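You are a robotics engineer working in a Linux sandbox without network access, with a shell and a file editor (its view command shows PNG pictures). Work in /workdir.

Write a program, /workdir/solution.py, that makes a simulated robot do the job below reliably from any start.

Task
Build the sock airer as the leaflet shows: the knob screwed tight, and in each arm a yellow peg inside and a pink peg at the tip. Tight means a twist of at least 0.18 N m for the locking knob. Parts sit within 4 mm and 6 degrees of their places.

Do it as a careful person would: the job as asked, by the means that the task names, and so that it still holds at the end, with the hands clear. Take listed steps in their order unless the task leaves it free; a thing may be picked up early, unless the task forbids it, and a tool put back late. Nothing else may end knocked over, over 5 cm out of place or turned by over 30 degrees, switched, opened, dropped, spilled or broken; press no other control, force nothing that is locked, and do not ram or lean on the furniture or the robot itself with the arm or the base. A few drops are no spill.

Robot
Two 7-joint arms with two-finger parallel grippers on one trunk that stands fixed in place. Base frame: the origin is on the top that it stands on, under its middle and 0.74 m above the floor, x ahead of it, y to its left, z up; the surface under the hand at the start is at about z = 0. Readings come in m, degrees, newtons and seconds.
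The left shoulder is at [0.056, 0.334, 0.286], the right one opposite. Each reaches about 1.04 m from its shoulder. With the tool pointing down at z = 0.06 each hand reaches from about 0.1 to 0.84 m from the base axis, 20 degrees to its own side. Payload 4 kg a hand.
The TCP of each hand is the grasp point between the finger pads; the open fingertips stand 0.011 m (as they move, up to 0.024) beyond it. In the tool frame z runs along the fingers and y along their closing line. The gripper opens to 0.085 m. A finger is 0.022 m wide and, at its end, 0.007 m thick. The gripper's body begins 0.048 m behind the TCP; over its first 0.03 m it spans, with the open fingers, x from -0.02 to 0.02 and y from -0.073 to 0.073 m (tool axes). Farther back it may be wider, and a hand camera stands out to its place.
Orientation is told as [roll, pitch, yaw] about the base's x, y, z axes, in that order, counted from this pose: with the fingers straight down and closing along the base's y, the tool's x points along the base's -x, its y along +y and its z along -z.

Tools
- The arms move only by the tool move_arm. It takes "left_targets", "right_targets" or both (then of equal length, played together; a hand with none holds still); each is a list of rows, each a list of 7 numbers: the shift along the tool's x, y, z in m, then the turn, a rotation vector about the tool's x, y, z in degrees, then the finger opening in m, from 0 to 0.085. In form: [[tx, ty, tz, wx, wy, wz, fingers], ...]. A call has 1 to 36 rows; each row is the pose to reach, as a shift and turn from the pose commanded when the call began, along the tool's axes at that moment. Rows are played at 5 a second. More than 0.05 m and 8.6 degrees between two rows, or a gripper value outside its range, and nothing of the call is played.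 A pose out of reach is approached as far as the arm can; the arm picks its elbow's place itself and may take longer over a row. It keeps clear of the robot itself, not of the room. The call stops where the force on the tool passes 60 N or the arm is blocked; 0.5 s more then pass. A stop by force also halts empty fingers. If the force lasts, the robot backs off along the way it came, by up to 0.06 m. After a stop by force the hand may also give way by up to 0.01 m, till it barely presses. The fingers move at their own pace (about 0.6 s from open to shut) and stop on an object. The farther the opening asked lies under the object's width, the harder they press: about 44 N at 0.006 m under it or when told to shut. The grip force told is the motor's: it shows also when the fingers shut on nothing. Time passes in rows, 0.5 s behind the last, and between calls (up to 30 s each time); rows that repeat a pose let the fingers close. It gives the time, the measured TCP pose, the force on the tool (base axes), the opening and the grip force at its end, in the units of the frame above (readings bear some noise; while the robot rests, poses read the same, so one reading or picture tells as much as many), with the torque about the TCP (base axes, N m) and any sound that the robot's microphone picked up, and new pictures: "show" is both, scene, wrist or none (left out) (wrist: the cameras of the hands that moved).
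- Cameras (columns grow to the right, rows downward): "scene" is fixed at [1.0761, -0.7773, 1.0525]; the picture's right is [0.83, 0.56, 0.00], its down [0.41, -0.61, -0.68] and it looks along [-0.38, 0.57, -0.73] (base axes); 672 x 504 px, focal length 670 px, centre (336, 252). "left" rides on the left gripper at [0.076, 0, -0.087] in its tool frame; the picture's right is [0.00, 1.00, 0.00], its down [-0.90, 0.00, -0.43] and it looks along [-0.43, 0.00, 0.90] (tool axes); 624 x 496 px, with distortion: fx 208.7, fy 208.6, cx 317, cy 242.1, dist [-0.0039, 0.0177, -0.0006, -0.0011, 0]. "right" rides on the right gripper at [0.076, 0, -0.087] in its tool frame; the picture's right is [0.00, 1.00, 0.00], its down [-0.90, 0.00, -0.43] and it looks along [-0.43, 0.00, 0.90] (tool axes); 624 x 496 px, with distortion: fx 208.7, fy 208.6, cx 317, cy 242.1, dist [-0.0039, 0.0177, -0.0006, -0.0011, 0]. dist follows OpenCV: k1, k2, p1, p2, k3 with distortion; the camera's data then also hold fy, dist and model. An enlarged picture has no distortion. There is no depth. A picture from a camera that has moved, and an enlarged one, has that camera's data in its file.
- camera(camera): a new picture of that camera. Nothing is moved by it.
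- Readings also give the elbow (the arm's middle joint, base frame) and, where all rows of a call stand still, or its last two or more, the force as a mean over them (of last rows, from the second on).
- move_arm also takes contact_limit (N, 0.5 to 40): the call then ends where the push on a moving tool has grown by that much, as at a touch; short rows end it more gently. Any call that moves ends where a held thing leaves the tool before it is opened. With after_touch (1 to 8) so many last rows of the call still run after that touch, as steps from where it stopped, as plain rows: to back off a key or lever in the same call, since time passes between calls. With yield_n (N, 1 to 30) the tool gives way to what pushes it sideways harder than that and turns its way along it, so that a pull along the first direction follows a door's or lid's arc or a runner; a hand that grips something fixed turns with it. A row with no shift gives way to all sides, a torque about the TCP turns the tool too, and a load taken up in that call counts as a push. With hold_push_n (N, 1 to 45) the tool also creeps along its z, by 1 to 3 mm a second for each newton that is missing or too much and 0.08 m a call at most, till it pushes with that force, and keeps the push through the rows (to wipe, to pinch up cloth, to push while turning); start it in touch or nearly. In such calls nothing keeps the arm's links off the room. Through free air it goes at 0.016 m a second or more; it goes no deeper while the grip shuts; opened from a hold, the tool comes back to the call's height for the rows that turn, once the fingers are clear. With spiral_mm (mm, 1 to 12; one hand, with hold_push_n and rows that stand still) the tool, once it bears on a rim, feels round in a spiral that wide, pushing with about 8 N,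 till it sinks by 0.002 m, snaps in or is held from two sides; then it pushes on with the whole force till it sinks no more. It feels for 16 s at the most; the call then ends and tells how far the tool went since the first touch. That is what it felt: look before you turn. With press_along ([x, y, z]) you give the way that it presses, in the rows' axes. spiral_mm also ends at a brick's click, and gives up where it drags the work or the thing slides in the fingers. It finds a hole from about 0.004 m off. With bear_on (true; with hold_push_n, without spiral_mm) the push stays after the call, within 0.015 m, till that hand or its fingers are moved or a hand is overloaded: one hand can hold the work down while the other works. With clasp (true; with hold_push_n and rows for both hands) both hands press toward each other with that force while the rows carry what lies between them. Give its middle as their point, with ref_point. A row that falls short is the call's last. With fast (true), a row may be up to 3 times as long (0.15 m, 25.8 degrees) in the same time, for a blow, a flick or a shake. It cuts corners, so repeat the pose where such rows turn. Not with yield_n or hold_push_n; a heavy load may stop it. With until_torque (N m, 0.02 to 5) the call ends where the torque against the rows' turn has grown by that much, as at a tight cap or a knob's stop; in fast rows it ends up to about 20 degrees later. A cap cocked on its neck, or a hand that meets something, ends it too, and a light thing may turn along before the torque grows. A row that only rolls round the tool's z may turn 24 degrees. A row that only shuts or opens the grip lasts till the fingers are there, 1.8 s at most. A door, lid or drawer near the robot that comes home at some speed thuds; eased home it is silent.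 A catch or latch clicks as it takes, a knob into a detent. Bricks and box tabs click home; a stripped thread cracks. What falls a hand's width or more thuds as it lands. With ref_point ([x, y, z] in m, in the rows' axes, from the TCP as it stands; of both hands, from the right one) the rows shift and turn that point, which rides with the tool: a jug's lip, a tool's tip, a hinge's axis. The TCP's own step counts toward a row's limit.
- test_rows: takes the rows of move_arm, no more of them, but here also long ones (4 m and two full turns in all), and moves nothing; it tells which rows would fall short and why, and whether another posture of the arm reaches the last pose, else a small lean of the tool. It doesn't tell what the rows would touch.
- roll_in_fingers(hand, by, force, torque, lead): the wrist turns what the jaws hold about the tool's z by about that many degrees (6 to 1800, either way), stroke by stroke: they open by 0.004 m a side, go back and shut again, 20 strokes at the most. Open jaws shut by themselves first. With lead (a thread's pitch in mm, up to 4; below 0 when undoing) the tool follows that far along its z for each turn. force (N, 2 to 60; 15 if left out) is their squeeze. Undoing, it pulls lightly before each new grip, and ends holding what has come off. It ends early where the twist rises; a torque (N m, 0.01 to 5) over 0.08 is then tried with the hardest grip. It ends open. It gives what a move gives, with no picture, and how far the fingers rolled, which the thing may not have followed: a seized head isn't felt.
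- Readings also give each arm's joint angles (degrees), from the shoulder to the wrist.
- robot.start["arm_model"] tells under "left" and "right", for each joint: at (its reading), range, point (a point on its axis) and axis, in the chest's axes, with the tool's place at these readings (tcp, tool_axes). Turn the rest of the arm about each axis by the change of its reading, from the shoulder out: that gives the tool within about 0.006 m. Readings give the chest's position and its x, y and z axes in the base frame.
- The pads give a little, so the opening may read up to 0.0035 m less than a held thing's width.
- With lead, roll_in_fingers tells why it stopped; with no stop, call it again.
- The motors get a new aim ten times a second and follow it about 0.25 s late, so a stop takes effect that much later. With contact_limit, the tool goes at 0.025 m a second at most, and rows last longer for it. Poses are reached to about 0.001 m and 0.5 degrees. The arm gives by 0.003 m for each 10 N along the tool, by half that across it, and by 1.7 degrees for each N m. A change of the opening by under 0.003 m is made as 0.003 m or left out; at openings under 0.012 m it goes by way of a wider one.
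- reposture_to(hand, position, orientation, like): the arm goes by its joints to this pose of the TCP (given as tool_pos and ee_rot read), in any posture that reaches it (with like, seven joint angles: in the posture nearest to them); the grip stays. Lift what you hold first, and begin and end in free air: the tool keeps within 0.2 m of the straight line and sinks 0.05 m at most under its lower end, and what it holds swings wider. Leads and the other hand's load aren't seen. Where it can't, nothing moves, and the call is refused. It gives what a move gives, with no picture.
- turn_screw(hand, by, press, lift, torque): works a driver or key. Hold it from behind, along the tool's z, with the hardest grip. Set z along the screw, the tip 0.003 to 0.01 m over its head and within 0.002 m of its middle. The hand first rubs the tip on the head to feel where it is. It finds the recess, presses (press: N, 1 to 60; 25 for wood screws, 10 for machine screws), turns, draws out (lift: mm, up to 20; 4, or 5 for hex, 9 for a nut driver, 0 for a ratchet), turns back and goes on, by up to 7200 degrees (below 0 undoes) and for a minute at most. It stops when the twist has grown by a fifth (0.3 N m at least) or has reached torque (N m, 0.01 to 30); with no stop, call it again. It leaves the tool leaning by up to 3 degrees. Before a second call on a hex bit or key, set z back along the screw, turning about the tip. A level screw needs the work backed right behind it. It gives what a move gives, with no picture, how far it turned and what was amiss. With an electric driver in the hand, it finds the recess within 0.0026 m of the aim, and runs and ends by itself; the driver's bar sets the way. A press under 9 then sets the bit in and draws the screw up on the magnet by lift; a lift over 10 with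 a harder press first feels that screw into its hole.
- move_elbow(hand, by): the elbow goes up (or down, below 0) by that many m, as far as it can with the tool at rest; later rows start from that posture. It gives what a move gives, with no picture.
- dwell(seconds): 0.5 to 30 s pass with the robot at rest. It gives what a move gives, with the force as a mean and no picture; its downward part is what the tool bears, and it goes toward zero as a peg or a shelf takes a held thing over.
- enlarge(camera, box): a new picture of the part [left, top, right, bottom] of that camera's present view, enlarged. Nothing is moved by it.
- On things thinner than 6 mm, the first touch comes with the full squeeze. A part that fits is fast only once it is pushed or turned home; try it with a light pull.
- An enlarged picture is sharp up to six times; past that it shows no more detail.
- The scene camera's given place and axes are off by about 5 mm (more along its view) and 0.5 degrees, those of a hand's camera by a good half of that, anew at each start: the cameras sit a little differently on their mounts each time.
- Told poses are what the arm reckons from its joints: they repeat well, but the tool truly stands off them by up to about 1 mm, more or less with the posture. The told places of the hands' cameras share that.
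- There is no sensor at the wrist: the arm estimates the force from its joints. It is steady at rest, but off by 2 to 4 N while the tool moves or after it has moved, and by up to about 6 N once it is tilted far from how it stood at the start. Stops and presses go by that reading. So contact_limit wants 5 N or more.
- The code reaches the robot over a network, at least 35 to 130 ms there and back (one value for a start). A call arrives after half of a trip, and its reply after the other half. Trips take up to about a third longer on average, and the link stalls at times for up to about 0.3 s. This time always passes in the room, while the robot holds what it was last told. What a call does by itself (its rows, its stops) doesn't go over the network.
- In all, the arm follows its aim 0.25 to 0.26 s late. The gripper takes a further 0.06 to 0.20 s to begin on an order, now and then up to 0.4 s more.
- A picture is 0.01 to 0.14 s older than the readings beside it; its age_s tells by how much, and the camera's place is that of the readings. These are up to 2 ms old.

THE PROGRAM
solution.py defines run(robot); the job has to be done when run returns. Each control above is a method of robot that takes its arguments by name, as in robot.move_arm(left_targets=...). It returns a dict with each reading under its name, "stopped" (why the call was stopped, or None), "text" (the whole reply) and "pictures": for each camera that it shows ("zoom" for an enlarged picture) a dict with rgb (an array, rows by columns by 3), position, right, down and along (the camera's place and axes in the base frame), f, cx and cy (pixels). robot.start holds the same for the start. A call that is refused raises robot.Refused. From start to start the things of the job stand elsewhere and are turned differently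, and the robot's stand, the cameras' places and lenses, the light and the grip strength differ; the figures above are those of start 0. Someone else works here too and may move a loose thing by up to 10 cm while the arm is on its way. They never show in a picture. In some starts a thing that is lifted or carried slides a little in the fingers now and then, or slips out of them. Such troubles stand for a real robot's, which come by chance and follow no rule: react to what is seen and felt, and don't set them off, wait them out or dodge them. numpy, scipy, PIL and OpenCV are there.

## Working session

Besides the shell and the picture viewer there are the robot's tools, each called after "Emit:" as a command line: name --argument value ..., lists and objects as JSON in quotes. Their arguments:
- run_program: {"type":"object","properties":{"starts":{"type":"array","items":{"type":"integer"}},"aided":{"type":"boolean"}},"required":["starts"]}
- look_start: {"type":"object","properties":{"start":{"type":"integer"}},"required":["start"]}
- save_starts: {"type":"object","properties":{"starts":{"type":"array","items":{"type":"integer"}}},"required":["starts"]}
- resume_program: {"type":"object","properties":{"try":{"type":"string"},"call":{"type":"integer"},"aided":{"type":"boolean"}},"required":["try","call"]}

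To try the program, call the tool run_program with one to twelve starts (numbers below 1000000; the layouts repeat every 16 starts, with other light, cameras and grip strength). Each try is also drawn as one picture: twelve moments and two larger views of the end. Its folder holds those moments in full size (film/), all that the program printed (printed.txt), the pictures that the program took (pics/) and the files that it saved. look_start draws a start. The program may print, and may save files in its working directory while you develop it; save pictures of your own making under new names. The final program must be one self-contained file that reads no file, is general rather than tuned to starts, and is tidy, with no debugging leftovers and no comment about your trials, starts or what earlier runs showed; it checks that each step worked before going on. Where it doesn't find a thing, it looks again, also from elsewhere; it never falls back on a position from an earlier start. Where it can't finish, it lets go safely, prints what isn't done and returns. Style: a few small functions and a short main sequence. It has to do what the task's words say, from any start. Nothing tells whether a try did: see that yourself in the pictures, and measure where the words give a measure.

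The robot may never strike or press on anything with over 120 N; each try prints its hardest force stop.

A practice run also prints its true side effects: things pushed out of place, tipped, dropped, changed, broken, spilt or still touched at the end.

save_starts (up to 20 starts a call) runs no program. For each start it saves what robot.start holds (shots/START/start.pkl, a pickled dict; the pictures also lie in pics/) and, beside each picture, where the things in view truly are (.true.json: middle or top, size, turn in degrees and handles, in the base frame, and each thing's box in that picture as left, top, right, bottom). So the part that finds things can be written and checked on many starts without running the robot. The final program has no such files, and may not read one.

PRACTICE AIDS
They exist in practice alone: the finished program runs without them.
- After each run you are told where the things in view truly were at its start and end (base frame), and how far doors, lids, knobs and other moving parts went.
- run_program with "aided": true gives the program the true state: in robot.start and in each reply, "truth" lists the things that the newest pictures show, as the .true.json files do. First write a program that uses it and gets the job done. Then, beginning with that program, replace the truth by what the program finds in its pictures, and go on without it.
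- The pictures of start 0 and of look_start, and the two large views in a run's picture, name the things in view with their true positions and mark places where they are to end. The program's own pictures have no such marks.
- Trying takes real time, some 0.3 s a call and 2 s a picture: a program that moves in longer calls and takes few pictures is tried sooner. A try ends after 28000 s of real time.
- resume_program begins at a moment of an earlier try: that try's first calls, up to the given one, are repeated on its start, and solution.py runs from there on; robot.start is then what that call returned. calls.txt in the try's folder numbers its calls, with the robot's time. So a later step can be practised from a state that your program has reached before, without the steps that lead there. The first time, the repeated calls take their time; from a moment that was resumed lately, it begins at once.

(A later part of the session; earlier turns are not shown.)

```bash
cd /workdir && cat src/80_handling.py src/90_main.py
```

```text
# ---------------------------------------------------------------- handling parts

CLEAR_HEIGHT, MOUTH, LEAD_IN = 0.178, 2.5 * MM, 5.5 * MM
GIVE = 0.7 * MM  # of the robot, for each newton
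ARM_HINGE, ARM_STIFFNESS, MOST_SAG = 8 * MM, 0.11, 4.5  # a clamped arm sags about a point: N m a degree, degrees
KNOB_PITCH, KNOB_TORQUE = 1.25, 0.28
HUB_PLAY, ARM_PLAY = 6, 6  # degrees to either side, on the hexagon and in a socket
HUB_LEAD = 2  # degrees that the hub is set ahead, since the knob drags it along
AROUND_ARM = 48  # the opening in mm


def grip(hand, T, width):
    """Closes in on a grip from just behind it and shuts the fingers; backs off if they don't get the part."""
    opening = hand.asked
    hand.trim(back(T, 0.025))
    if not hand.line(T, contact_limit=8) or gap(hand.T, T)[0] < 0.002:
        hand.trim(T)
        hand.fingers(0)
        if abs(hand.opening - width) <= 4:
            return
        hand.fingers(opening)
    hand.line(back(hand.T, HOVER))
    raise Trouble("the fingers did not get the part")


def let_go(hand, opening):
    hand.held = None
    hand.fingers(opening)
    hand.line(back(hand.T, HOVER))


def pick_up(room, kind):
    """Lifts the part of a kind that is best to get, after a close look; one that needs a better grip goes onto the table."""
    planner = Planner(room, kind)
    plan = planner.pickup(room.lying(kind))
    for looks in range(4):
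        if plan is None:
            raise Trouble(f"there is no room to grip the {kind.name}")
        hand, part, T = plan.hand, plan.part, plan.part.T @ plan.grasp.T
        distance, angle = gap(back(T, HOVER), hand.T)
        if looks and distance < 0.015 and angle < 12:
            break
        with room.trying(T):
            room.go(hand, back(T, HOVER), plan.opening, [T, *plan.away])
            if looks < 3:
                measure_loose(room, hand, part)
                plan = planner.pickup([part], stay=hand)
    hand.asked, (*way, away) = min(plan.opening, OPEN), plan.away
    with room.trying(T):
        grip(hand, T, plan.grasp.width)
        hand.take(part)
        if hand.play(through([T, *way]), contact_limit=12):
            hand.line(T)
            let_go(hand, plan.opening)
            raise Trouble(f"the {kind.name} does not come free")
    hand.line(away)
    if not plan.onward:
        put_down(room, hand)


def pass_over(room, giver, plan):
    """Hands the held part to the other hand, high over the table."""
    part, taker = giver.held, giver.other
    room.go(giver, plan.place @ inverse(giver.hold))
    seen = measure_held(room, giver)
    T = part.T @ plan.grasp.T
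    taker.travel(back(T, HOVER), room.things, plan.opening, [T])
    if not measure_held(room, giver, taker) and not seen:
        raise Trouble(f"the {part.kind.name} is not seen well in the fingers")
    distance, angle = gap(part.T @ plan.grasp.T, T)
    if distance > 0.015 or angle > 15:
        raise Trouble(f"the {part.kind.name} has moved in the fingers")
    grip(taker, part.T @ plan.grasp.T, plan.grasp.width)
    taker.take(part)
    let_go(giver, plan.release)


def put_down(room, hand):
    """Lays the held part on a free spot of the table, amid the things that stand there."""
    def resting(lean):
        T = pose(R=DOWN @ turn(Y, lean))
        return shifted(T, -Z * min(part.at(T @ hand.hold).bottom, Body(gripper(hand.opening), T).bottom))

    def option_at(i):
        space = min(separation(body, others, 0.035) for body in (part.at(poses[i] @ hand.hold), Body(gripper(opening), poses[i])))
        if space > 0.005 and hand.reaches([back(poses[i], HOVER), poses[i]], others):
            return Spot(strains[i] + 400 * (0.035 - space), poses[i])
        return None

    part, others, opening = hand.held, room.obstacles(hand, hand.held), min(hand.opening + 14, OPEN)
    border = ConvexHull(np.vstack([apply(body.T, body.solid.corners)[:, :2] for body in room.fixtures.values()])).equations
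    flattest = min(map(resting, (0, -15, 15, -30, 30)), key=lambda T: part.at(T @ hand.hold).middle[2])
    poses = np.array([upright((x, y, 0), yaw) @ flattest for x in np.arange(0.2, 0.8, 0.04) for y in np.arange(-0.5, 0.5, 0.04)
                      for yaw in range(0, 360, 45) if (border @ (x, y, 1)).max() < -0.05]).reshape(-1, 4, 4)
    strains = hand.kinematics.strain(poses)
    spot, room.stale = cheapest(strains, option_at), True
    if spot is None:
        raise Trouble("there is no place to put the part down")
    room.go(hand, back(spot.T, HOVER), onward=[spot.T])
    hand.line(spot.T, 0.004, contact_limit=6)
    let_go(hand, opening)


def enter(hand, mouth, feel):
    """Lowers the part from just over its seat into the mouth, with feel also by feeling round.

    Gives the force that was read in free air, or None if the part did not go in.
    """
    inside = shifted(mouth, -Z * (MOUTH + LEAD_IN))
    hand.line(shifted(mouth, Z * 0.002), contact_limit=8)
    rest = hand.force
    hand.trim(mouth)
    hand.line(inside, 0.002, contact_limit=7)
    if feel and hand.T[2, 3] > inside[2, 3] + 0.002:
        hand.play([hand.T] * 2, hold_push_n=9, spiral_mm=4, press_along=(-hand.T[2, :3]).tolist())
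    return rest if hand.T[2, 3] < inside[2, 3] + 0.002 else None


def push(hand, seat, distance, limit, rest, firm):
    """Pushes down by a distance, if firm till it bears with the limit's force, and eases off; gives how far it got.

    The tool leans along with an arm of the airer that sags under the push.
    """
    start = aim = hand.T
    lever = seat.place[0, 3] - ARM_HINGE if seat.holder.solid is ARM else 0.0
    sunk, sag, force, easing = 0.0, 0.0, 0.0, False
    for _ in range(30):
        ahead = distance + firm * (0.003 + 0.3 * lever) - (start[2, 3] - hand.T[2, 3])
        easing = easing or force > limit or ahead < MM
        if easing and force < 3:
            break
        sunk += -force * GIVE if easing else np.clip(min((limit + 3 - force) * GIVE, ahead), 0.002, 0.006)
        sag = 0.0 if easing else np.clip(force * lever / ARM_STIFFNESS, sag, min(sag + 2, MOST_SAG))
        last, aim = aim, swung(shifted(start, -Z * sunk), seat.T[:3, 3], seat.T[:3, 1], sag)
        hand.line(hand.T @ inverse(last) @ aim)
        force = hand.force[2] - rest[2]
    return start[2, 3] - hand.T[2, 3]


def withdraw(hand, height):
    """Lifts the tool straight to a height, unless the held part sticks; tells whether it came free."""
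    before = hand.T
    if hand.line(shifted(before, Z * (height - before[2, 3])), 0.003, contact_limit=8) and hand.T[2, 3] < height - 0.004:
        hand.trim(before)
        return False
    return True


def screw(hand):
    """Turns the knob down the stud, stroke by stroke; tells whether it got so tight that a further try does not turn it."""
    hand.held, axis = None, hand.T[:2, 3]
    for _ in range(6):
        reply = hand.call("roll_in_fingers", hand=hand.side, by=1800, lead=KNOB_PITCH, torque=KNOB_TORQUE, force=15)
        hand.asked = hand.opening
        if "torque asked" in (reply["stopped"] or "") and reply.get("fingers rolled", 0) < 10:
            return True
        if np.linalg.norm(hand.T[:2, 3] - axis) > 0.005:  # at the end of its range the wrist may stray
            hand.line(pose((*axis, hand.T[2, 3]), turn(Z, yaw_of(hand.T) - 135) @ DOWN), contact_limit=8)
    return False


def beside_seat(room, hand, seat, home):
    """Tool poses that hold the part clear of the airer and beside its seat, first where the seat is best seen."""
    def hiding(T):
        sight = unit(apply(inverse(T @ CAMERA), points))
        blocked = hidden(points, apply(T, CAMERA[:3, 3]), [Body(gripper(hand.opening), T), hand.held.at(T @ hand.hold)])
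        return np.mean(blocked | (sight[:, 2] < 0.68))

    points, others = apply(seat.holder.T, seat.holder.solid.skin), room.obstacles(hand, hand.held)
    points = points[np.linalg.norm(points - seat.T[:3, 3], axis=1) < 0.04]
    final = home @ inverse(hand.hold)
    over = shifted(final, Z * (CLEAR_HEIGHT - hand.held.at(home).bottom))
    poses = np.array([shifted(over, turn(Z, yaw_of(seat.T) + way) @ (reach, 0, 0))
                      for reach in (0.032, 0.07, 0.12) for way in range(0, 360, 45)])
    costs = [hiding(T) + 6 * gap(T, over)[0] for T in poses] + np.minimum(hand.kinematics.strain(poses), 20) / 20
    return (T for T in poses[np.argsort(costs)]
            if hand.tool_room(T, others, 0.006) > 0.005 and hand.reaches([T, over, final], others))


def sight_seat(room, hand, plan, attempt):
    """Holds the part beside its seat and measures both, from one side or else from another."""
    home = plan.seat.T @ plan.spin
    for T in list(itertools.islice(beside_seat(room, hand, plan.seat, home), attempt, attempt + 8, 2)):
        room.go(hand, T, onward=[home @ inverse(hand.hold)])
        if measure_held(room, hand) and measure_seat(room, hand, plan.seat):
            return
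    raise Trouble(f"the {hand.held.kind.name} and its seat are not seen as they should be")


def try_seat(room, hand, plan, yaw, feel):
    """Brings the part over its seat and pushes it in. If that fails, it lifts it off again; tells whether it is in."""
    part, seat, kind = hand.held, plan.seat, hand.held.kind
    T = seat.T @ plan.spin @ upright((0, 0, 0), yaw) @ inverse(hand.hold)
    over = shifted(T, Z * (CLEAR_HEIGHT - part.at(seat.T).bottom))
    hand.line(over)
    rest = enter(hand, shifted(T, Z * (kind.entry + MOUTH)), feel)
    if rest is not None:
        distance = hand.T[2, 3] - T[2, 3] - plan.short
        travel = push(hand, seat, distance, kind.force, rest, firm=not plan.short)
        measure_held(room, hand)
        offset = seat.offset(part.T)
        if travel > min(0.006, distance - 0.003) and offset.aside < 0.006 and offset.above < kind.entry - 0.004 and offset.angle < 15:
            return True
    return not withdraw(hand, over[2, 3])


def insert(room, hand, planner, plan):
    """Measures the held part against its seat and pushes it in. After a miss it looks again and feels for the way."""
    part = hand.held
    for attempt, yaw in enumerate((0, 0, 6, -6) if part.kind is HUBS else (0, 0, 0)):
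        sight_seat(room, hand, plan, attempt)
        plan = planner.delivery_to(hand, part, inverse(hand.hold), hand.opening, plan.seat, plan.spin)
        if plan is None:
            part.mishaps += 1
            return
        with contextlib.suppress(Slipped):
            if not try_seat(room, hand, plan, yaw, feel=attempt > 0):
                continue
        return leave_in_seat(room, hand, plan)
    raise Trouble(f"the {part.kind.name} does not go into its seat")


def leave_in_seat(room, hand, plan):
    """Lets go of a part that is in its seat, a knob that is held squarely only once it is screwed down."""
    part, seat = hand.held, plan.seat
    room.loose.remove(part)
    seat.part = part
    square = hand.opening > 20 and hand.hold[2, 2] < -0.997 and np.linalg.norm(hand.hold[:2, 3]) < 0.0025
    if part.kind is KNOBS:
        seat.tight = square and screw(hand)
    let_go(hand, max(plan.opening, hand.asked))
    inspect(room, seat, hand)


def fingertips_at(T, point, opening, R):
    """The tool pose, turned as given, that has its fingertips at a point in mm of a frame."""
    return pose(apply(T, np.array(point) * MM), R) @ pose(-Z * fingertip(opening) * MM)


def hover_over(room, part, frame, point, opening, yaws, leans):
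    """Brings the handiest hand over a point of a seated part; gives it, and its pose with the fingertips there."""
    others, heading = room.besides(part), yaw_of(frame)
    poses = np.array([fingertips_at(frame, point, opening, turn(Z, heading + yaw) @ DOWN @ turn(Y, lean))
                      for yaw in yaws for lean in leans])
    costs = np.array([hand.kinematics.strain(poses) + turning_cost(hand.T, poses) for hand in room.hands])
    for h, i in zip(*np.unravel_index(np.argsort(costs, axis=None)[:np.isfinite(costs).sum()], costs.shape)):
        hand, T = room.hands[h], poses[i]
        if clearance(Body(gripper(opening), T), others, ROOMY) > TIGHTEST and hand.reaches([back(T, HOVER), T], room.obstacles(hand, part)):
            room.go(hand, back(T, HOVER), opening, [T])
            return hand, T
    raise Trouble(f"no hand gets at the {part.kind.name}")


def approach(room, seat):
    """Looks at a seated part and brings the fingers over it, or round the knob; gives the hand and its pose at the part."""
    part, (point, opening) = seat.part, seat.kind.drive
    hand, T = hover_over(room, part, part.T, point, opening, range(0, 360, 30), (0,) if part.kind is KNOBS else (0, -15, 15))
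    inspect(room, seat, hand)
    T = fingertips_at(part.T, point, opening, T[:3, :3])
    room.go(hand, back(T, HOVER), opening, [T])
    if part.kind is KNOBS:
        hand.trim(back(T, 0.02))
        hand.line(T, contact_limit=8)
    return hand, T


def drive_home(room, seat):
    """Presses a part that stands proud into its seat with the fingertips, or screws the knob down."""
    hand, T = approach(room, seat)
    part, seat.drives = seat.part, seat.drives + 1
    if part.kind is KNOBS:
        seat.tight = screw(hand)
    else:
        hand.trim(shifted(T, Z * 0.006))
        push(hand, seat, seat.offset(part.T).above + 0.007, part.kind.force + 4 * min(seat.drives, 3), hand.force, firm=True)
    hand.line(back(T, HOVER))
    inspect(room, seat, hand)


def take_arm(room, seat):
    """Shuts the fingers on a seated arm where it belongs, which swings it back in its socket; gives the hand."""
    seat.drives += 1
    frame = seat.part.T @ upright((0, 0, 0), -seat.swing)
    hand, T = hover_over(room, seat.part, frame, (72, 0, 0), AROUND_ARM, (0, 180), (0, -20, 20, -40, 40))
    grip(hand, T, 19)
    hand.trim(T)
    return hand


def slacken(room, seat):
    """Undoes the knob by most of a turn, and notes how far the hub has gone along."""
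    hand, _ = approach(room, seat)
    seat.home = seat.tight = False
    hand.call("roll_in_fingers", hand=hand.side, by=-240, lead=-KNOB_PITCH, force=40)
    let_go(hand, hand.asked)
    review(room)


def centre_hub(room, seat):
    """Turns the hub back by an arm, with the knob slack, and rocks it to both sides in case the stand has turned too."""
    seat.drives += 1
    for knob_seat in room.seats_for(KNOBS):
        slacken(room, knob_seat)
    hand = take_arm(room, min(room.seats_for(ARMS), key=lambda other: (other.drives, other.part.middle[0])))
    twist, rocking = np.clip(seat.swing, -HUB_PLAY, HUB_PLAY), np.array([0, 0.5, 1, 0.5, 0, -0.5, -1, -0.5])
    poses = [swung(hand.T, seat.T[:3, 3], Z, angle - twist) for angle in (*(HUB_PLAY + ARM_PLAY) * rocking, HUB_LEAD)]
    hand.play(through([hand.T, *poses]), contact_limit=15)
    hand.trim(poses[-1])
    room.stand.T = room.stand.T @ upright((0, 0, 0), seat.swing - twist)
    room.move(seat.part, seat.part.T @ upright((0, 0, 0), HUB_LEAD - twist))
    let_go(hand, AROUND_ARM)


def deliver(room, hand):
    """Takes the held part on: into a seat, to the other hand if that one can do better, or else back to the table."""
    part = hand.held
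    if part.mishaps > 2:
        return put_down(room, hand)
    measure_held(room, hand)
    planner, held = Planner(room, part.kind), (hand, part, inverse(hand.hold), hand.opening)
    delivery = planner.delivery(*held)
    handover = planner.handover(*held) if delivery is None or delivery.cost > 8 else None
    if handover and (delivery is None or handover.cost + 2 < delivery.cost):
        return pass_over(room, hand, handover)
    if delivery is None:
        raise Trouble(f"the {part.kind.name} cannot go in as it is held")
    return insert(room, hand, planner, delivery)
# ---------------------------------------------------------------- the job

CROOKED = {HUBS: 3.2, ARMS: 2.5}  # degrees


def next_step(room, kind):
    """Does the next thing that brings a part of this kind nearer to its seat."""
    holding = [hand for hand in room.hands if hand.held]
    proud = [seat for seat in room.seats_for(kind) if seat.part and not seat.home]
    if holding:
        deliver(room, holding[0])
    elif proud:
        (inspect if proud[0].missed else drive_home)(room, proud[0])
    elif room.lying(kind) and not room.stale:
        pick_up(room, kind)
    else:
        survey(room, kind)
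        if not room.lying(kind):
            raise Trouble(f"no {kind.name} is in sight")


def in_order(room, kinds):
    """Reviews the airer and straightens its hub and arms; tells whether all parts of these kinds were as they should be."""
    review(room)
    movable = room.seats_for(ARMS) if YELLOW_PEGS in kinds else room.seats_for(HUBS, ARMS)
    crooked = [seat for seat in movable if abs(seat.swing) > CROOKED[seat.kind] and seat.drives < 4]
    for seat in crooked[::-1]:
        if seat.kind is ARMS:
            let_go(take_arm(room, seat), AROUND_ARM)
        else:
            centre_hub(room, seat)
    return not crooked and not any(room.unfinished(kind) for kind in kinds)


def take_stock(room):
    """After a mishap: notes what has left the fingers and draws the hands away from the work."""
    for hand in room.hands:
        if hand.held and hand.opening < 4:
            room.leads.append((hand.held.middle, hand.held.kind))
            hand.held = None
        elif hand.held:
            hand.held.mishaps += 1
        rows = straight(hand.T, shifted(hand.T, Z * 0.04), 0.01)
        if (hand.T[2, 3] < LOW and hand.passable(hand.T, hand.posture, rows, room.besides(hand.held))
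                and not withdraw(hand, rows[-1][2, 3])):
            let_go(hand, hand.opening + 14)


def mount_all(room, kind, problems):
    """Fits all parts of a kind and reviews the airer; after a mishap it looks round anew. Tells whether it got done."""
    lost, kinds = not room.fixtures, KINDS[:KINDS.index(kind) + 1]
    for _ in range(18 + 7 * kind.count):
        try:
            if lost:
                get_bearings(room)
                lost = False
            if not room.seats_for(kind):
                room.add_seats(kind)
            due = [other for other in kinds if room.unfinished(other)]
            if due:
                next_step(room, due[0])
            elif kind is HUBS or in_order(room, kinds):
                return True
        except problems as problem:
            print(f"Looking again: {problem}.")
            with contextlib.suppress(*problems):
                take_stock(room)
            lost = True
    return False


def run(robot):
    room, problems = Room(robot), (Trouble, robot.Refused)
    all(mount_all(room, kind, problems) for kind in KINDS)
    for hand in room.hands:
        with contextlib.suppress(*problems):
            if hand.held:
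                put_down(room, hand)
        with contextlib.suppress(*problems):
            hand.park(room.things)
    undone = [f"{kind.name} ({room.unfinished(kind)} of {kind.count})" for kind in KINDS if room.unfinished(kind)]
    print("Not done: " + ", ".join(undone) if undone else "The airer is built.")
```

```bash
cd /workdir && cat src/40_hand.py src/45_parts.py
```

```text
# ---------------------------------------------------------------- hands

OPEN, LOW = 85, 0.22
CAMERA = pose((0.076, 0, -0.087), np.c_[Y, unit([-0.903, 0, -0.43]), unit([-0.43, 0, 0.903])])


class Trouble(Exception):
    """A step did not go as planned."""


class Slipped(Trouble):
    """The fingers have shut on nothing where they held a part."""


def back(T, distance):
    """The tool pose drawn back along the fingers."""
    return shifted(T, -distance * T[:3, 2])


def straight(A, B, step=0.045):
    """Rows on the straight way from pose A to pose B, without A."""
    length, angle = gap(A, B)
    count = max(1, int(np.ceil(max(length / step, angle / 8.2))))
    return [nudged(A, difference(B, A) * k / count) for k in range(1, count + 1)]


def through(poses):
    """Rows on straight ways from the first pose through the others."""
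    return [T for A, B in zip(poses, poses[1:]) if not np.allclose(A, B) for T in straight(A, B)]


def swings(A, B):
    """Two ways from pose A to pose B that turn about the vertical, one each way round."""
    D = B[:3, :3] @ A[:3, :3].T
    yaw = np.degrees(np.arctan2(D[1, 0] - D[0, 1], D[0, 0] + D[1, 1]))
    rest = difference(pose(B[:3, 3], turn(Z, -yaw) @ B[:3, :3]), A)
    for angle in np.radians([yaw, yaw - np.copysign(360, yaw)]):
        count = 1 + int(max(np.linalg.norm(rest[:3]) / 0.04, np.hypot(angle, np.linalg.norm(rest[3:])) / 0.135))
        yield [nudged(nudged(A, rest * s), np.r_[0, 0, 0, 0, 0, angle * s]) for s in np.linspace(0, 1, count + 1)]


class Hand:
    """One arm with its gripper and its camera. Openings are in mm."""

    def __init__(self, robot, readings, side):
        self.robot, self.readings, self.side = robot, readings, side
        self.kinematics, self.lens = Kinematics(robot.start, side), robot.start["pictures"][side]
        self.column = Body(COLUMN, pose(self.kinematics.shoulder * [1, 1, 0]))
        self.mount, self.white, self.calibrated = np.eye(4), np.ones(3), False
        self.asked, self.held, self.hold, self.other, self.descent = OPEN, None, None, None, []

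    def call(self, control, **arguments):
        reply = getattr(self.robot, control)(**arguments)
        self.readings.update(reply)
        if self.held:
            self.held.T = self.T @ self.hold
        return reply

    def read(self, name):
        return np.array(self.readings[f"{self.side}_{name}"], float)

    @property
    def T(self):
        return pose(self.read("tool_pos"), Rotation.from_euler("xyz", self.read("ee_rot"), True).as_matrix() @ DOWN)

    @property
    def opening(self):
        return int(np.clip(round(float(self.read("opening")) / MM), 0, OPEN))

    @property
    def posture(self):
        return self.read("joint angles")

    @property
    def force(self):
        return self.read("wrist_force")

    def limbs(self, q):
        """The forearm and the upper arm in a posture."""
        joints = self.kinematics.forward(q[None])[1][0]
        shoulder, elbow, wrist = self.kinematics.shoulder, joints[3], joints[5]
        return [Body(FOREARM, pointing(elbow, wrist - elbow)), Body(UPPER_ARM, pointing(shoulder, elbow - shoulder))]

    @property
    def bodies(self):
        return [Body(gripper(self.opening), self.T), *self.limbs(self.posture), self.column]

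    def lookout(self, inward=-30, pitch=0):
        """A high pose ahead of the shoulder, turned toward the other hand by so many degrees."""
        ahead = turn(Z, inward if self.side == "right" else -inward)
        return pose(self.column.T[:3, 3] + ahead @ [0.42 + pitch / 500, 0, 0.36], ahead @ turn(Z, 180) @ DOWN @ turn(Y, pitch))

    @cached_property
    def parked_posture(self):
        return next(self.postures([self.lookout()], ()))

    @cached_property
    def parked_bodies(self):
        return [Body(gripper(OPEN), self.lookout()), *self.limbs(self.parked_posture), self.column]

    def take(self, part):
        """From now on the part rides with the tool, where it is now."""
        self.held, self.hold = part, inverse(self.T) @ part.T

    def play(self, poses, opening=None, **options):
        """Moves through the poses; gives the reason if the robot stopped on the way."""
        self.asked = self.asked if opening is None else min(opening, OPEN)
        for first in range(0, len(poses), 36):
            rows = [[*map(float, np.r_[D[:3, 3], np.degrees(rotvec(D[:3, :3]))]), self.asked * MM]
                    for D in inverse(self.T) @ np.array(poses[first:first + 36])]
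            stopped = self.call("move_arm", **{f"{self.side}_targets": rows}, **options)["stopped"]
            if self.held and self.opening < 4:
                raise Slipped("the part slipped out of the fingers")
            if stopped:
                return stopped
        return None

    def line(self, T, step=0.045, **options):
        return self.play(straight(self.T, T, step), **options)

    def trim(self, T):
        """Goes to a pose nearby and takes out the small error that a move leaves."""
        for _ in range(3):
            length, angle = gap(T, self.T)
            if length < 0.35 * MM and angle < 0.3:
                break
            self.line(T)

    def fingers(self, opening):
        self.play([self.T], opening)

    def limb_room(self, q, obstacles, limit):
        return min(clearance(limb, [body for body in obstacles if body is not self.column], limit) for limb in self.limbs(q))

    def tool_room(self, T, obstacles, limit):
        """How far the gripper and what it holds keep from the obstacles at a pose."""
        moving = [Body(gripper(max(self.opening, self.asked)), T)] + ([self.held.at(T @ self.hold)] if self.held else [])
        return min(clearance(body, [*obstacles, self.column], limit) for body in moving)

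    def postures(self, poses, obstacles):
        """Postures that reach the first pose and go on to the others with the limbs clear, the easiest first."""
        swivels = np.array([0.0, -20, 20, -40, 40, -65, 65])
        goals = np.repeat(np.array(poses)[:, None], len(swivels), axis=1)
        chain = [self.kinematics.solve(goals[0], swivels)]
        for T in goals[1:]:
            chain.append(self.kinematics.settle(chain[-1], T, 4))
        margin = np.min([self.kinematics.margin(q, T) for q, T in zip(chain, goals)], axis=0)
        for i in np.argsort(np.abs(swivels) / 4 - np.minimum(margin, 20))[:4]:
            if margin[i] > 5 and all(self.limb_room(q[i], obstacles, 0.02) > 0.015 for q in chain):
                yield chain[0][i]

    def reaches(self, poses, obstacles):
        return next(self.postures(poses, obstacles), None) is not None

    def routes(self, start, goal):
        """Rows from pose to pose, over the things on the table or else direct, with the wrist kept in reach."""
        ends = self.kinematics.stretch(np.array([start, goal]))
        for lead, height in itertools.product((0, 0.1), (0.23, 0.32, 0.42, 0.0)):
            first, last = (back(T, lead * (T[2, 3] < LOW - 0.02)) for T in (start, goal))
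            for swing in swings(*(shifted(T, Z * max(0, height - T[2, 3])) for T in (first, last))):
                way = [start]
                for T in (first, *self.kinematics.within(np.array(swing), min(0.3, *ends), max(0.69, *ends)), last):
                    if min(np.dot(gap(T, end), (1, MM)) for end in (way[-1], goal)) > 0.002:
                        way.append(T)
                yield through([*way, goal]) or [goal]

    def passable(self, start, posture, rows, obstacles, onward=()):
        """Whether on these rows from a pose and posture the joints stay in range and nothing is touched."""
        poses, postures = rows + through([rows[-1], *onward]), [posture]
        for T in poses:
            postures.append(self.kinematics.settle(postures[-1][None], T[None], 2)[0])
        margins = self.kinematics.margin(np.array(postures), np.array([start, *poses]))
        if margins[1:].min() < min(3, margins[0] - 1) or np.abs(np.diff(postures, axis=0)).max() > 30:
            return False
        here, there = (self.tool_room(T, obstacles, 0.012) - 0.002 for T in (start, rows[-1]))
        limbs_need = self.limb_room(posture, obstacles, 0.004) - 0.002
        return (all(self.tool_room(T, obstacles, 0.012) > min(here, max(there, 0)) for T in rows)
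                and all(self.limb_room(q, obstacles, 0.004) > limbs_need for q in postures[1:]))

    def route(self, start, posture, goal, obstacles, onward=()):
        return next((rows for rows in self.routes(start, goal) if self.passable(start, posture, rows, obstacles, onward)), None)

    def travel(self, goal, things, opening=None, onward=()):
        """Goes to a pose in free air, in a posture from which the onward poses can be reached."""
        obstacles = [thing for thing in things if thing is not self.held] + self.other.bodies
        self.asked = self.asked if opening is None or self.held else min(opening, OPEN)
        rows = self.route(self.T, self.posture, goal, obstacles, onward) or self.change_posture(goal, obstacles, onward)
        for T in rows or ():
            self.descent = [T] if T[2, 3] > LOW else [*self.descent, T]
        if not rows or self.play(rows) or gap(self.T, goal)[0] > 0.01:
            raise Trouble(f"the {self.side} hand found no way to its goal")

    def high(self, T, far=0.66):
        """The pose raised well over the table, with the wrist at most so far from the shoulder."""
        return self.kinematics.within(shifted(T, Z * max(0, 0.36 - T[2, 3]))[None], 0.33, far)[0]

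    def rise(self, obstacles):
        """Goes high over the table, if need be after a step aside, or else gently back the way that it came down."""
        asides = [self.T] + [shifted(self.T, turn(Z, way) @ (0.08, 0, 0)) for way in range(0, 360, 45)]
        ways = (straight(self.T, T, 0.02) + rows for T in asides for rows in self.routes(T, self.high(T)))
        if rows := next((rows for rows in ways if self.passable(self.T, self.posture, rows, obstacles)), None):
            self.play(rows)
        elif self.T[2, 3] < LOW:
            self.play(through([self.T, *self.descent[::-1]]), contact_limit=8)

    def change_posture(self, goal, obstacles, onward):
        """Goes by the joints, high over the table, to a posture from which a route leads to the goal, and gives that."""
        self.rise(obstacles)
        for above in (self.high(goal, far) for far in (0.66, 0.55, 0.45)):
            for q in self.postures([above], obstacles) if self.tool_room(above, obstacles, 0.02) > 0.015 else ():
                if (rows := self.route(above, q, goal, obstacles, onward)) and self.repose(above, q, obstacles):
                    return through([self.T, above]) + rows
        return None

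    def repose(self, T, q, obstacles):
        """Goes by the joints to a pose and posture, in one leg or three, if that way is clear; tells whether it did."""
        postures = np.linspace(self.posture, q, 13)[1:]
        way = list(zip([*self.kinematics.forward(postures[:-1])[0], T], postures))
        if all(self.tool_room(P, obstacles, 0.02) > 0.015 and self.limb_room(like, obstacles, MM) > 0 for P, like in way):
            for legs in (way[-1:], way[3::4]):
                with contextlib.suppress(self.robot.Refused):
                    for P, like in legs:
                        self.call("reposture_to", hand=self.side, position=P[:3, 3].tolist(), like=like.tolist(),
                                  orientation=Rotation.from_matrix(P[:3, :3] @ DOWN).as_euler("xyz", True).tolist())
                    return True
        return False

    def park(self, things):
        """Goes out of the other hand's way, with the elbow too."""
        if gap(self.T, self.lookout())[0] > 0.01:
            self.travel(self.lookout(), things)
            if gap(self.bodies[1].T, self.parked_bodies[1].T)[0] > 0.02:
                self.repose(self.lookout(), self.parked_posture, [thing for thing in things if thing is not self.held])

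    def look(self, point=None, radius=1.0):
        """A picture of the surroundings of a point, or of all that the camera sees."""
        x, y, depth = Z if point is None else apply(inverse(self.T @ CAMERA @ self.mount), point)
        size, scale = np.array(self.lens["rgb"].shape[1::-1]), self.lens["f"] / max(depth, 0.02)
        half = size / size[1] * np.clip(np.inf if point is None else radius * scale, size[1] / 12, size[1] / 2)
        centre = np.clip([x * scale + self.lens["cx"], y * scale + self.lens["cy"]], half, size - half)
        reply = self.call("enlarge", camera=self.side, box=[int(v) for v in np.r_[centre - half, centre + half]])
        return View(reply["pictures"]["zoom"], self.mount, self.white, self.bodies[:1] + self.other.bodies)

    def vantages(self, point, distance, things, pitches=(0, -25, 20, -45)):
        """Tool poses from which the camera sees a point clear of the fingers, the handiest first."""
        poses = []
        for yaw, pitch in itertools.product(range(0, 360, 30), pitches):
            R = turn(Z, yaw) @ DOWN @ turn(Y, pitch)
            poses.append(pose(point - R @ (distance * unit([-0.2, 0, 1]) + CAMERA[:3, 3]), R))
        poses = np.array(poses)
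        cost = self.kinematics.strain(poses) + [gap(T, self.T)[1] / 60 for T in poses]
        obstacles = [thing for thing in things if thing not in (self.held, self.other.held)] + self.other.parked_bodies
        for i in np.argsort(cost)[:np.isfinite(cost).sum()]:
            if self.tool_room(poses[i], obstacles, 0.02) > 0.015 and self.reaches([poses[i]], obstacles):
                yield poses[i]
# ---------------------------------------------------------------- parts, their grips and their seats

Grasp = namedtuple("Grasp", "T width cost family")
Offset = namedtuple("Offset", "aside above angle spin")
Site = namedtuple("Site", "centre across up half_across half_up width cost")


class Kind:
    """One kind of part, with lengths in mm.

    Spins are the turns that leave it the same. Entry is how far it goes into its seat, under a push of up to
    force newtons, and shorts are how far from home the hand may leave it. From there it is driven home
    with the fingertips at a point and an opening.
    """

    def __init__(self, name, solid, colour, count, spins, sites, entry, force, shorts, drive):
        self.name, self.solid, self.colour, self.count, self.sites = name, solid, colour, count, sites
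        self.spins = [upright((0, 0, 0), 360 * k / spins) for k in range(spins)]
        self.entry, self.force, self.shorts, self.drive = entry * MM, force, np.array(shorts) * MM, drive

    @cached_property
    def grasps(self):
        """Tool poses in the part's frame: all round each pair of faces, with the pads at several depths.

        Those cost more in which the pads cover little, or the camera sees a peg end-on.
        """
        result = []
        for number, site in enumerate(self.sites):
            face = np.array([a * site.half_across * site.across + b * site.half_up * site.up
                             for a, b in itertools.product(np.linspace(-0.9, 0.9, 10), repeat=2)])
            closing = np.cross(site.across, site.up)
            for angle, y in itertools.product(range(0, 360, 15), (1, -1)):
                z = turn(closing, angle) @ -site.up
                R = np.c_[np.cross(y * closing, z), y * closing, z]
                for aside, depth in itertools.product((0, -7, 7), (-1, 1.5, 3.5, 5.5, 8, 12)):
                    covered = np.mean((np.abs(face @ R[:, 0] - aside) < 11) & (face @ z < depth))
                    tcp = (site.centre + R @ [aside, 0, depth - fingertip(site.width)]) * MM
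                    if covered > 0.28:
                        cost = site.cost + 4 * (1 - covered) ** 2 + 0.1 * abs(aside) + 0.02 * abs(depth - 5.5)
                        if self.solid is PEG:
                            cost += 2 * ramp(abs(unit(tcp + R @ CAMERA[:3, 3] + Z * 0.03)[2]), 0.9, 0.98)
                        result.append(Grasp(pose(tcp, R), round(site.width), cost, (number, angle, y)))
        return result

    @cached_property
    def grasp_table(self):
        return np.array([g.T for g in self.grasps]), np.array([g.cost for g in self.grasps])


def around(count, z, half_across, half_up, width, cost=0.0):
    """Gripping sites across a part's upright axis, in evenly spread directions."""
    return [Site(Z * z, turn(Z, 180 * k / count) @ Y, Z, half_across, half_up, width, cost) for k in range(count)]


PEG_SITES = [Site(Z * 7.5, X, Z, 9.5, 6.5, 12, 0), Site(Z * 7.5, Y, Z, 5, 6.5, 21, 0.6),
             Site(Z * -16, X, Z, 6.5, 8, 8, 0.6), Site(Z * -16, Y, Z, 4, 8, 13, 0.6), Site(Z * -9, X, Y, 3.5, 2.7, 48, 4)]
ARM_SITES = [*(Site(X * x + Z * 5, X, Z, 11, 5, width, cost)
               for x, width, cost in ((8, 16, 1.5), (47, 19, 0), (68, 19, 0.8), (90, 19, 1.6))),
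             *(Site(X * x + Z * 5, X, Y, 11, 9, 10, cost) for x, cost in ((22, 0.4), (47, 0), (70, 0.3), (94, 0.6))),
             *(Site(X * x + Z * 5, X, turn(X, roll) @ Z, 11, 1.5, 21.5, 4) for x in (47, 68) for roll in (-28, 28)),
             *around(2, -11, 5, 7, 10, 1.5)]
KNOB_SITES = around(6, 15, 3, 7, 33) + around(6, 2, 3, 2, 54, 1.5)

HUBS = Kind("hub", HUB, "blue", 1, 6, around(3, 17, 8, 9, 61.5), 25.8, 10, [0], ((0, 0, 26), 20))
ARMS = Kind("arm", ARM, None, 6, 1, ARM_SITES, 21, 9, [0], ((6, 0, 10), 0))
KNOBS = Kind("locking knob", KNOB, "blue", 1, 12, KNOB_SITES, 13.8, 6, [7.8], ((0, 0, 12), 48))
YELLOW_PEGS = Kind("yellow peg", PEG, "yellow", 6, 2, PEG_SITES, 33, 24, [0, 9], ((0, 0, 15), 0))
PINK_PEGS = Kind("pink peg", PEG, "pink", 6, 2, PEG_SITES, 33, 24, [0, 9], ((0, 0, 15), 0))
KINDS = [HUBS, ARMS, KNOBS, YELLOW_PEGS, PINK_PEGS]


class Part(Body):
    def __init__(self, kind, T):
        super().__init__(kind.solid, T, kind.colour)
        self.kind, self.mishaps = kind, 0


class Seat:
    """A place for a part on the body that takes it: a position in mm and a turn, in that body's frame."""

    def __init__(self, kind, holder, position, yaw=0.0):
        self.kind, self.holder, self.part, self.drives = kind, holder, None, 0
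        self.home, self.tight, self.missed = False, kind is not KNOBS, False
        self.place = upright((0, 0, 0), yaw) @ pose(np.array(position) * MM)

    @property
    def T(self):
        return self.holder.T @ self.place

    @property
    def slack(self):
        """How high a part may seem to stand and still count as home: more so once it has been driven in."""
        return min((1.0 if self.kind.solid is PEG else 2.0) + 1.2 * self.drives, 3.2) * MM

    @property
    def swing(self):
        """By how many degrees its part stands turned in the seat."""
        return yaw_of(inverse(self.T @ self.offset(self.part.T).spin) @ self.part.T)

    def offset(self, T):
        """How a part at a pose stands to the seat: metres aside, metres above, degrees turned, and the nearest spin."""
        spin = min(self.kind.spins, key=lambda spin: gap(T, self.T @ spin)[1])
        shift = T[:3, 3] - self.T[:3, 3]
        return Offset(np.linalg.norm(shift[:2]), shift[2], tilt_of(T) if self.kind is KNOBS else gap(T, self.T @ spin)[1], spin)
```

```bash
cd /workdir && cat src/60_plan.py src/15_models.py
```

```text
# ---------------------------------------------------------------- planning grips

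HOVER, TIGHTEST, ROOMY = 0.06, 0.7 * MM, 4 * MM
Fingers = namedtuple("Fingers", "cost opening")
Pickup = namedtuple("Pickup", "cost part hand grasp opening away onward")
Delivery = namedtuple("Delivery", "cost seat spin opening short")
Handover = namedtuple("Handover", "cost grasp opening release place")
Spot = namedtuple("Spot", "cost T")


def cheapest(bounds, option_at):
    """The cheapest option that holds up, given an array of lower bounds on the options' costs."""
    best = None
    for flat in np.argsort(bounds, axis=None):
        index = np.unravel_index(flat, bounds.shape)
        if bounds[index] >= (best.cost if best else np.inf):
            break
        option = option_at(*index)
        if option and (best is None or option.cost < best.cost):
            best = option
    return best


@lru_cache(maxsize=None)
def sound(kind, index):
    """Whether in one of a kind's grasps nothing but the pads touches the part."""
    grasp = kind.grasps[index]
    return clearance(Body(gripper(grasp.width + 2), pose(Z) @ grasp.T), [Body(kind.solid, pose(Z))], MM) > 0.2 * MM


def finger_room(T, width, part, others, spares=(14, 9, 5)):
    """The opening at which the fingers best get to a grip on a part and away again, if there is one."""
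    def least(opening, bodies, distances):
        return min(clearance(Body(gripper(min(opening, OPEN)), back(T, d)), bodies, ROOMY) for d in distances)

    shut, way, options = least(width, others, [0]), (0, 0.008, 0.018, 0.035, HOVER), []
    for spare in spares if shut > TIGHTEST else ():
        room = min(shut, least(width + spare, others, way))
        if room > TIGHTEST and least(width + spare, [part], way[1:4]) > TIGHTEST:
            options.append(Fingers(3 * ramp(-room, -ROOMY, -TIGHTEST) + ramp(-spare, -14, -5) ** 2 * 2, width + spare))
            if room == shut:
                break
    return min(options, default=None)


def exits(part, others):
    """The shifts after which a part can rise freely: none or, where something is over it, a little up and then aside."""
    def room(shift, body):
        return separation(part.at(shifted(part.T, shift)), [body], ROOMY)

    def keeps(body, shifts, distance):
        return all(room(shift, body) > min(distance, 1.3 * distance) - 0.5 * MM for shift in shifts)

    def free(lift, aside, margin):
        sliding, rising = np.linspace(lift, aside, 4), np.linspace(aside + Z * 0.004, aside + Z * 0.052, 9)
        return all(keeps(body, sliding, min(resting, 0)) and keeps(body, rising, min(max(resting, raised), margin))
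                   for body, resting, raised in near)

    near = [(body, room(0 * Z, body), room(Z * 0.004, body)) for body in others if separation(part, [body], 0.07) < 0.07]
    ways = [(Z * lift, turn(Z, way) @ (reach, 0, lift))
            for reach, lift in itertools.product((0.016, 0.032), (0.0015, 0.011)) for way in range(0, 360, 45)]
    for margin in (ROOMY, MM):
        if free(0 * Z, 0 * Z, margin):
            return [(0 * Z, 0 * Z)]
        if found := list(itertools.islice((way for way in ways if free(*way, margin)), 4)):
            return found
    return []


def way_out(T, width, part, shifts, others):
    """The poses by which a gripped part comes free: through one of its exits, up, and back. None if it is stuck."""
    hold = inverse(T) @ part.T
    for (lift, aside), rise in itertools.product(shifts, (0.04, 0.012)):
        rising = [shifted(T, aside + Z * rise * share) for share in (0, 0.15, 0.4, 1)]
        drawing = [back(rising[-1], HOVER * share) for share in (0.15, 0.4, 0.7, 1)]
        if (all(clearance(part.at(P @ hold), others, ROOMY) > TIGHTEST for P in drawing)
                and all(clearance(Body(gripper(width), P), others, ROOMY) > TIGHTEST for P in rising + drawing)):
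            return [shifted(T, lift), rising[0], rising[-1], drawing[-1]]
    return None


def turning_cost(T, poses):
    """A small cost for how far the tool has to turn from a pose to each of some others."""
    return np.arccos(np.clip((np.einsum("ij,nij->n", T[:3, :3], poses[:, :3, :3]) - 1) / 2, -1, 1)) / 6


def failure_cost(T, poses):
    """A cost for gripping near a pose at which a grip has failed, and more for gripping in the same way."""
    distance = np.linalg.norm(poses[:, :3, 3] - T[:3, 3], axis=1)
    alike = (poses[:, :3, 2] @ T[:3, 2] > 0.98) & (np.abs(poses[:, :3, 1] @ T[:3, 1]) > 0.95)
    return 1.0 * (distance < 0.03) + 3.0 * (alike & (distance < 0.015))


class Planner:
    """Chooses how parts of one kind get from where they lie to the free seats, the farthest seat first."""

    def __init__(self, room, kind):
        self.room, self.kind = room, kind
        source = np.mean([part.middle for part in room.lying(kind)] or [room.stand.middle], axis=0)
        shoulder = min((hand.kinematics.shoulder for hand in room.hands), key=lambda s: np.linalg.norm(s - source))
        seats = sorted(room.free_seats(kind), key=lambda seat: -np.linalg.norm(seat.T[:3, 3] - shoulder))
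        self.targets = [(seat, spin, 0.8 * rank) for rank, seat in enumerate(seats) for spin in kind.spins]
        self.deliveries = {}

    def delivery_bounds(self, hand, grips):
        """For tool poses in the part's frame, a lower bound on the cost of bringing it to each target."""
        return np.array([hand.kinematics.strain(seat.T @ spin @ grips) + rank for seat, spin, rank in self.targets]).T

    def delivery_to(self, hand, part, grip, width, seat, spin, cost=0.0):
        """How a part held in a grip goes into a seat: all the way or, a peg, nearly so."""
        others = self.room.obstacles(hand, part)
        for short in self.kind.shorts:
            placed = part.at(shifted(seat.T @ spin, Z * short))
            T = placed.T @ grip
            fingers = finger_room(T, width, placed, others)
            if (fingers and all(clearance(Body(gripper(width), shifted(T, Z * z)), others, ROOMY) > TIGHTEST for z in (0.015, 0.035))
                    and hand.reaches([shifted(T, Z * 0.07), T, back(T, HOVER)], others)):
                return Delivery(cost + fingers.cost + 300 * (short - self.kind.shorts[0]), seat, spin, fingers.opening, short)
        return None

    def delivery(self, hand, part, grip, width):
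        """The best way into any seat for a part held in a grip, if there is one."""
        bounds = self.delivery_bounds(hand, grip[None])[0]
        return cheapest(bounds, lambda i: self.delivery_to(hand, part, grip, width, *self.targets[i][:2], bounds[i]))

    def grasp_delivery(self, hand, part, index):
        if (hand, index) not in self.deliveries:
            grasp = self.kind.grasps[index]
            self.deliveries[hand, index] = self.delivery(hand, part, grasp.T, grasp.width)
        return self.deliveries[hand, index]

    def meeting(self, giver, part, given, taken):
        """A pose of the part high over the table at which both hands reach their grips on it."""
        apart = unit(taken[:3, 2] - given[:3, 2])
        between = unit(np.cross(apart, np.cross(taken[:3, 2] + given[:3, 2] + 0.01 * given[:3, 0], apart)))
        across = Y * np.sign(giver.kinematics.shoulder[1])
        R = np.c_[across, -Z, np.cross(across, -Z)] @ np.array([apart, between, np.cross(apart, between)])
        things = self.room.besides(part)
        for pitch, x, yaw, z in itertools.product((0, -30, 30, -60, 60), (0.5, 0.42), (0, -25, 25), (0.27, 0.36)):
            place = pose((x, 0, z), turn(Z, yaw) @ turn(Y, pitch) @ R) @ pose(-(given[:3, 3] + taken[:3, 3]) / 2)
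            bodies = []
            for hand, T in ((giver, place @ given), (giver.other, place @ taken)):
                q = next(hand.postures([T, back(T, HOVER)], things + bodies), None)
                if q is None or clearance(Body(gripper(OPEN), T), things, 0.04) < 0.03:
                    break
                bodies += [*hand.limbs(q), Body(gripper(OPEN), T)]
            else:
                return place
        return None

    def handover(self, giver, part, given, width):
        """How the other hand takes over a part that is held in a grip, in a way that suits a seat."""
        def option_at(index):
            grasp, aloft = self.kind.grasps[index], part.at(pose(Z))
            G, T = aloft.T @ given, aloft.T @ grasp.T
            taking = sound(self.kind, index) and finger_room(T, grasp.width, aloft, [Body(gripper(width), G)], (20, 14))
            giving = taking and finger_room(G, width, aloft, [Body(gripper(grasp.width), T)], (14, 9))
            delivery = giving and self.grasp_delivery(giver.other, part, index)
            place = self.meeting(giver, part, given, grasp.T) if delivery else None
            if place is not None:
                return Handover(grasp.cost + taking.cost + giving.cost + delivery.cost, grasp, taking.opening, giving.opening, place)
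            return None

        grips, costs = self.kind.grasp_table
        bounds = costs + self.delivery_bounds(giver.other, grips).min(axis=1)
        crowded = (grips[:, :3, 2] @ given[:3, 2] > 0.6) | (np.linalg.norm(grips[:, :3, 3] - given[:3, 3], axis=1) < 0.02)
        bounds[crowded] = np.inf
        bounds[bounds > np.sort(bounds)[min(250, len(bounds) - 1)]] = np.inf
        return cheapest(bounds + 0.7, option_at)

    def pickup(self, parts, stay=None):
        """The best grip on any of the parts or, if none leads onward to a seat, one that at least gets a part out.

        Stay is a hand that hovers over one and should go on from there.
        """
        grips, costs = self.kind.grasp_table
        hands = self.room.hands
        reaching = np.array([[costs + hand.kinematics.strain(part.T @ grips) + 0.5 * (hand is not self.room.busy)
                              + turning_cost(hand.T, part.T @ grips) * (40 if hand is stay else 1) + 4 * (stay is hand.other)
                              + sum(failure_cost(T, part.T @ grips) for T in self.room.failed_grips)
                              for hand in hands] for part in parts])

        @lru_cache(maxsize=None)
        def exits_of(part):
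            return exits(part, self.room.besides(part))

        @lru_cache(maxsize=None)
        def lifting(p, h, g):
            part, hand, grasp = parts[p], hands[h], self.kind.grasps[g]
            T, others = part.T @ grasp.T, self.room.obstacles(hand, part)
            fingers = exits_of(part) and sound(self.kind, g) and finger_room(T, grasp.width, part, others)
            away = fingers and way_out(T, grasp.width, part, exits_of(part), others)
            if away and hand.reaches([back(T, HOVER), T, away[-1]], others):
                return Pickup(reaching[p, h, g] + fingers.cost, part, hand, grasp, fingers.opening, away, False)
            return None

        def direct(p, h, g):
            onward = lifting(p, h, g) and self.grasp_delivery(hands[h], parts[p], g)
            return onward and lifting(p, h, g)._replace(cost=lifting(p, h, g).cost + onward.cost, onward=True)

        def passed(p, h, g):
            grasp = self.kind.grasps[g]
            if not lifting(p, h, g) or (p, h, grasp.family) in tried:
                return None
            tried.add((p, h, grasp.family))
            onward = self.handover(hands[h], parts[p], grasp.T, grasp.width)
            return onward and lifting(p, h, g)._replace(cost=lifting(p, h, g).cost + onward.cost + 4, onward=True)

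        tried = set()
        best = cheapest(reaching + [self.delivery_bounds(hand, grips).min(axis=1) for hand in hands], direct)
        if best is None or best.cost > 9:
            bounds = reaching + 7
            other = cheapest(np.where(bounds < (best.cost if best else np.inf), bounds, np.inf), passed)
            best = min(filter(None, (best, other)), key=lambda option: option.cost, default=None)
        return best or cheapest(reaching, lifting)
# ---------------------------------------------------------------- the things

COLLAR_TOP, STUD_TOP, HUB_HEIGHT, BAR_HEIGHT, SOCKET_RADIUS = 104.6, 154.4, 26.0, 10.0, 22.75
INNER_HOLE, OUTER_HOLE = 49.9, 91.8
SLOTS = [(x, y) for x in (-5, 40, 85) for y in (-66, -22, 22, 66)]
HOLDER_TOP = 38.0

STAND_PIECES = [lathe((78, 0), (79.4, 0.8), (80, 2.4), (80, 8.4), (79.4, 9.8), (78, 10.4), (9, 16.4), sides=48),
                lathe((9, 12), (9, 102)), lathe((15, 100.6), (15, COLLAR_TOP)),
                lathe((7.5, 104.4), (7.5, 127.8), (5.5, 130.4), sides=6), lathe((4, 129), (4, 152.4), (3, STUD_TOP))]
STAND, HEXAGON, STUD = Solid(STAND_PIECES), Solid(STAND_PIECES[3:4], step=1), Solid(STAND_PIECES[4:], step=1)
HUB = Solid([lathe((15.25, 0), (15.25, HUB_HEIGHT), sides=6)] + sixfold(box(12, 30.75, -8, 8, 0, HUB_HEIGHT)),
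            [lathe((7.8, HUB_HEIGHT), sides=6), lathe((7.8, 0), sides=6)[::-1]]
            + sixfold(rect(SOCKET_RADIUS - 6.5, SOCKET_RADIUS + 6.5, 6.5, HUB_HEIGHT)))
ARM = Solid([[[x, side * y, z] for x, y in ((-6, 7), (36, 9.5), (101.8, 9.5), (106.8, 5))
              for side in (-1, 1) for z in (0, BAR_HEIGHT)],
             loft((-5, 5, 5, 1), (-5, 5, 5, -18), (-3.55, 3.55, 3.55, -21))],
            [rect(x - 7.1, x + 7.1, 4.6, z)[::way] for x in (INNER_HOLE, OUTER_HOLE)
             for z, way in ((BAR_HEIGHT, 1), (0, -1))])
OTHER_FACE = pose(Z * BAR_HEIGHT * MM, turn(X, 180))
KNOB = Solid([lathe((27, 0), (27, 4), sides=48), lathe((16.5, 1), (16.5, 22), (12, 26), sides=32)])
PEG = Solid([rounded(box(-10.5, 10.5, -6, 6, 0, 15), 2),
             loft((-6.5, 6.5, 4, 1), (-6.5, 6.5, 4, -24), (-3.55, 3.55, 2.75, -33))], step=1.5)
PEG_TRAY = Solid(tray(137.5, 112.5) + [box(-26, 106, -90, 90, 30, HOLDER_TOP)]
                 + [box(-26, 106, y - 2, y + 2, 3, 31) for y in (-88, 88)],
                 [rect(x - 4.6, x + 4.6, 7.1, HOLDER_TOP) + [0, y, 0] for x, y in SLOTS], step=6)
ARM_TRAY = Solid(tray(147.5, 97.5) + [box(-130, 130, y - 4, y + 4, 3, 28) for y in (-30, 50)], step=6)
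LEAFLET = Solid([loft((-195, 2, 210, 0), (-160, -150, 210, 265))], step=10)
COLUMN = Solid([lathe((52, -40), (52, 326), sides=10)], step=20)
UPPER_ARM = Solid([lathe((66, -40), (66, 200), sides=10), lathe((66, 150), (92, 250), (92, 461), sides=10)], step=20)
FOREARM = Solid([lathe((60, -40), (60, 354), sides=10)], step=20)


def fingertip(opening):
    """How far the fingertips stand beyond the TCP, in mm, at an opening in mm."""
    return 24 - 57.15 + np.sqrt(57.15 ** 2 - (opening / 2 - 5.85) ** 2)


@lru_cache(maxsize=None)
def gripper(opening):
    """The hand in its tool frame at an opening in whole mm: fingers, palm, cameras and wrist."""
    tip, y = fingertip(opening), opening / 2
    finger = [box(-11, 11, y, y + 6.5, tip - 37.5, tip),
              np.vstack([box(-7.5, 7.5, y + 6, y + 11, tip - 38, tip - 6), box(-7.5, 7.5, y + 6, y + 13.5, tip - 38, tip - 11)]),
              np.vstack([box(-14, 14, y, y + 16, tip - 38, tip - 36), box(-14, 14, y, y + 31, tip - 52, tip - 46)]),
              np.vstack([box(-14, 14, y + 18, y + 31, tip - 52, tip - 48), box(-14, 14, 45, 68, -95, -70)]),
              np.vstack([box(-18, 18, y, y + 14, tip - 48, tip - 44), box(-20, 20, 6, 20, -88, -70)])]
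    body = [loft((-18, 18, 18, -49), (-20, 20, 42, -80), (-20, 20, 42, -100)),
            lathe((34, -98), (40, -108), (40, -290), sides=10), box(-53, -28, -15, 15, -120, -83),
            box(36, 82, -46, 46, -160, -136), loft((72, 97, 13, -104), (36, 75, 13, -128), (84, 88, 13, -92))]
    return Solid(finger + [piece * [1, -1, 1] for piece in finger] + body, step=5)


class Body:
    """A thing in the room: its solid, its pose and, where it has a telling one, its colour."""

    def __init__(self, solid, T, colour=None):
        self.solid, self.T, self.colour = solid, T, colour

    @property
    def middle(self):
        return apply(self.T, self.solid.middle)

    @property
    def bottom(self):
        return apply(self.T, self.solid.corners)[:, 2].min()

    def at(self, T):
        return Body(self.solid, T, self.colour)


def separation(body, others, limit):
    """The least distance from a body to the others, up to a limit."""
    least, local = limit, inverse(body.T)
    for other in others:
        D = local @ other.T
        outside = np.maximum(np.abs(apply(D, other.solid.middle) - body.solid.middle) - body.solid.half, 0)
        if np.linalg.norm(outside) < other.solid.radius + limit:
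            least = body.solid.nearest(apply(D, other.solid.skin), least)
            least = other.solid.nearest(apply(inverse(D), body.solid.skin), least)
    return least


def clearance(body, others, limit):
    """The least distance from a body to the others and to the table, up to a limit."""
    return separation(body, others, min(limit, body.bottom))
```

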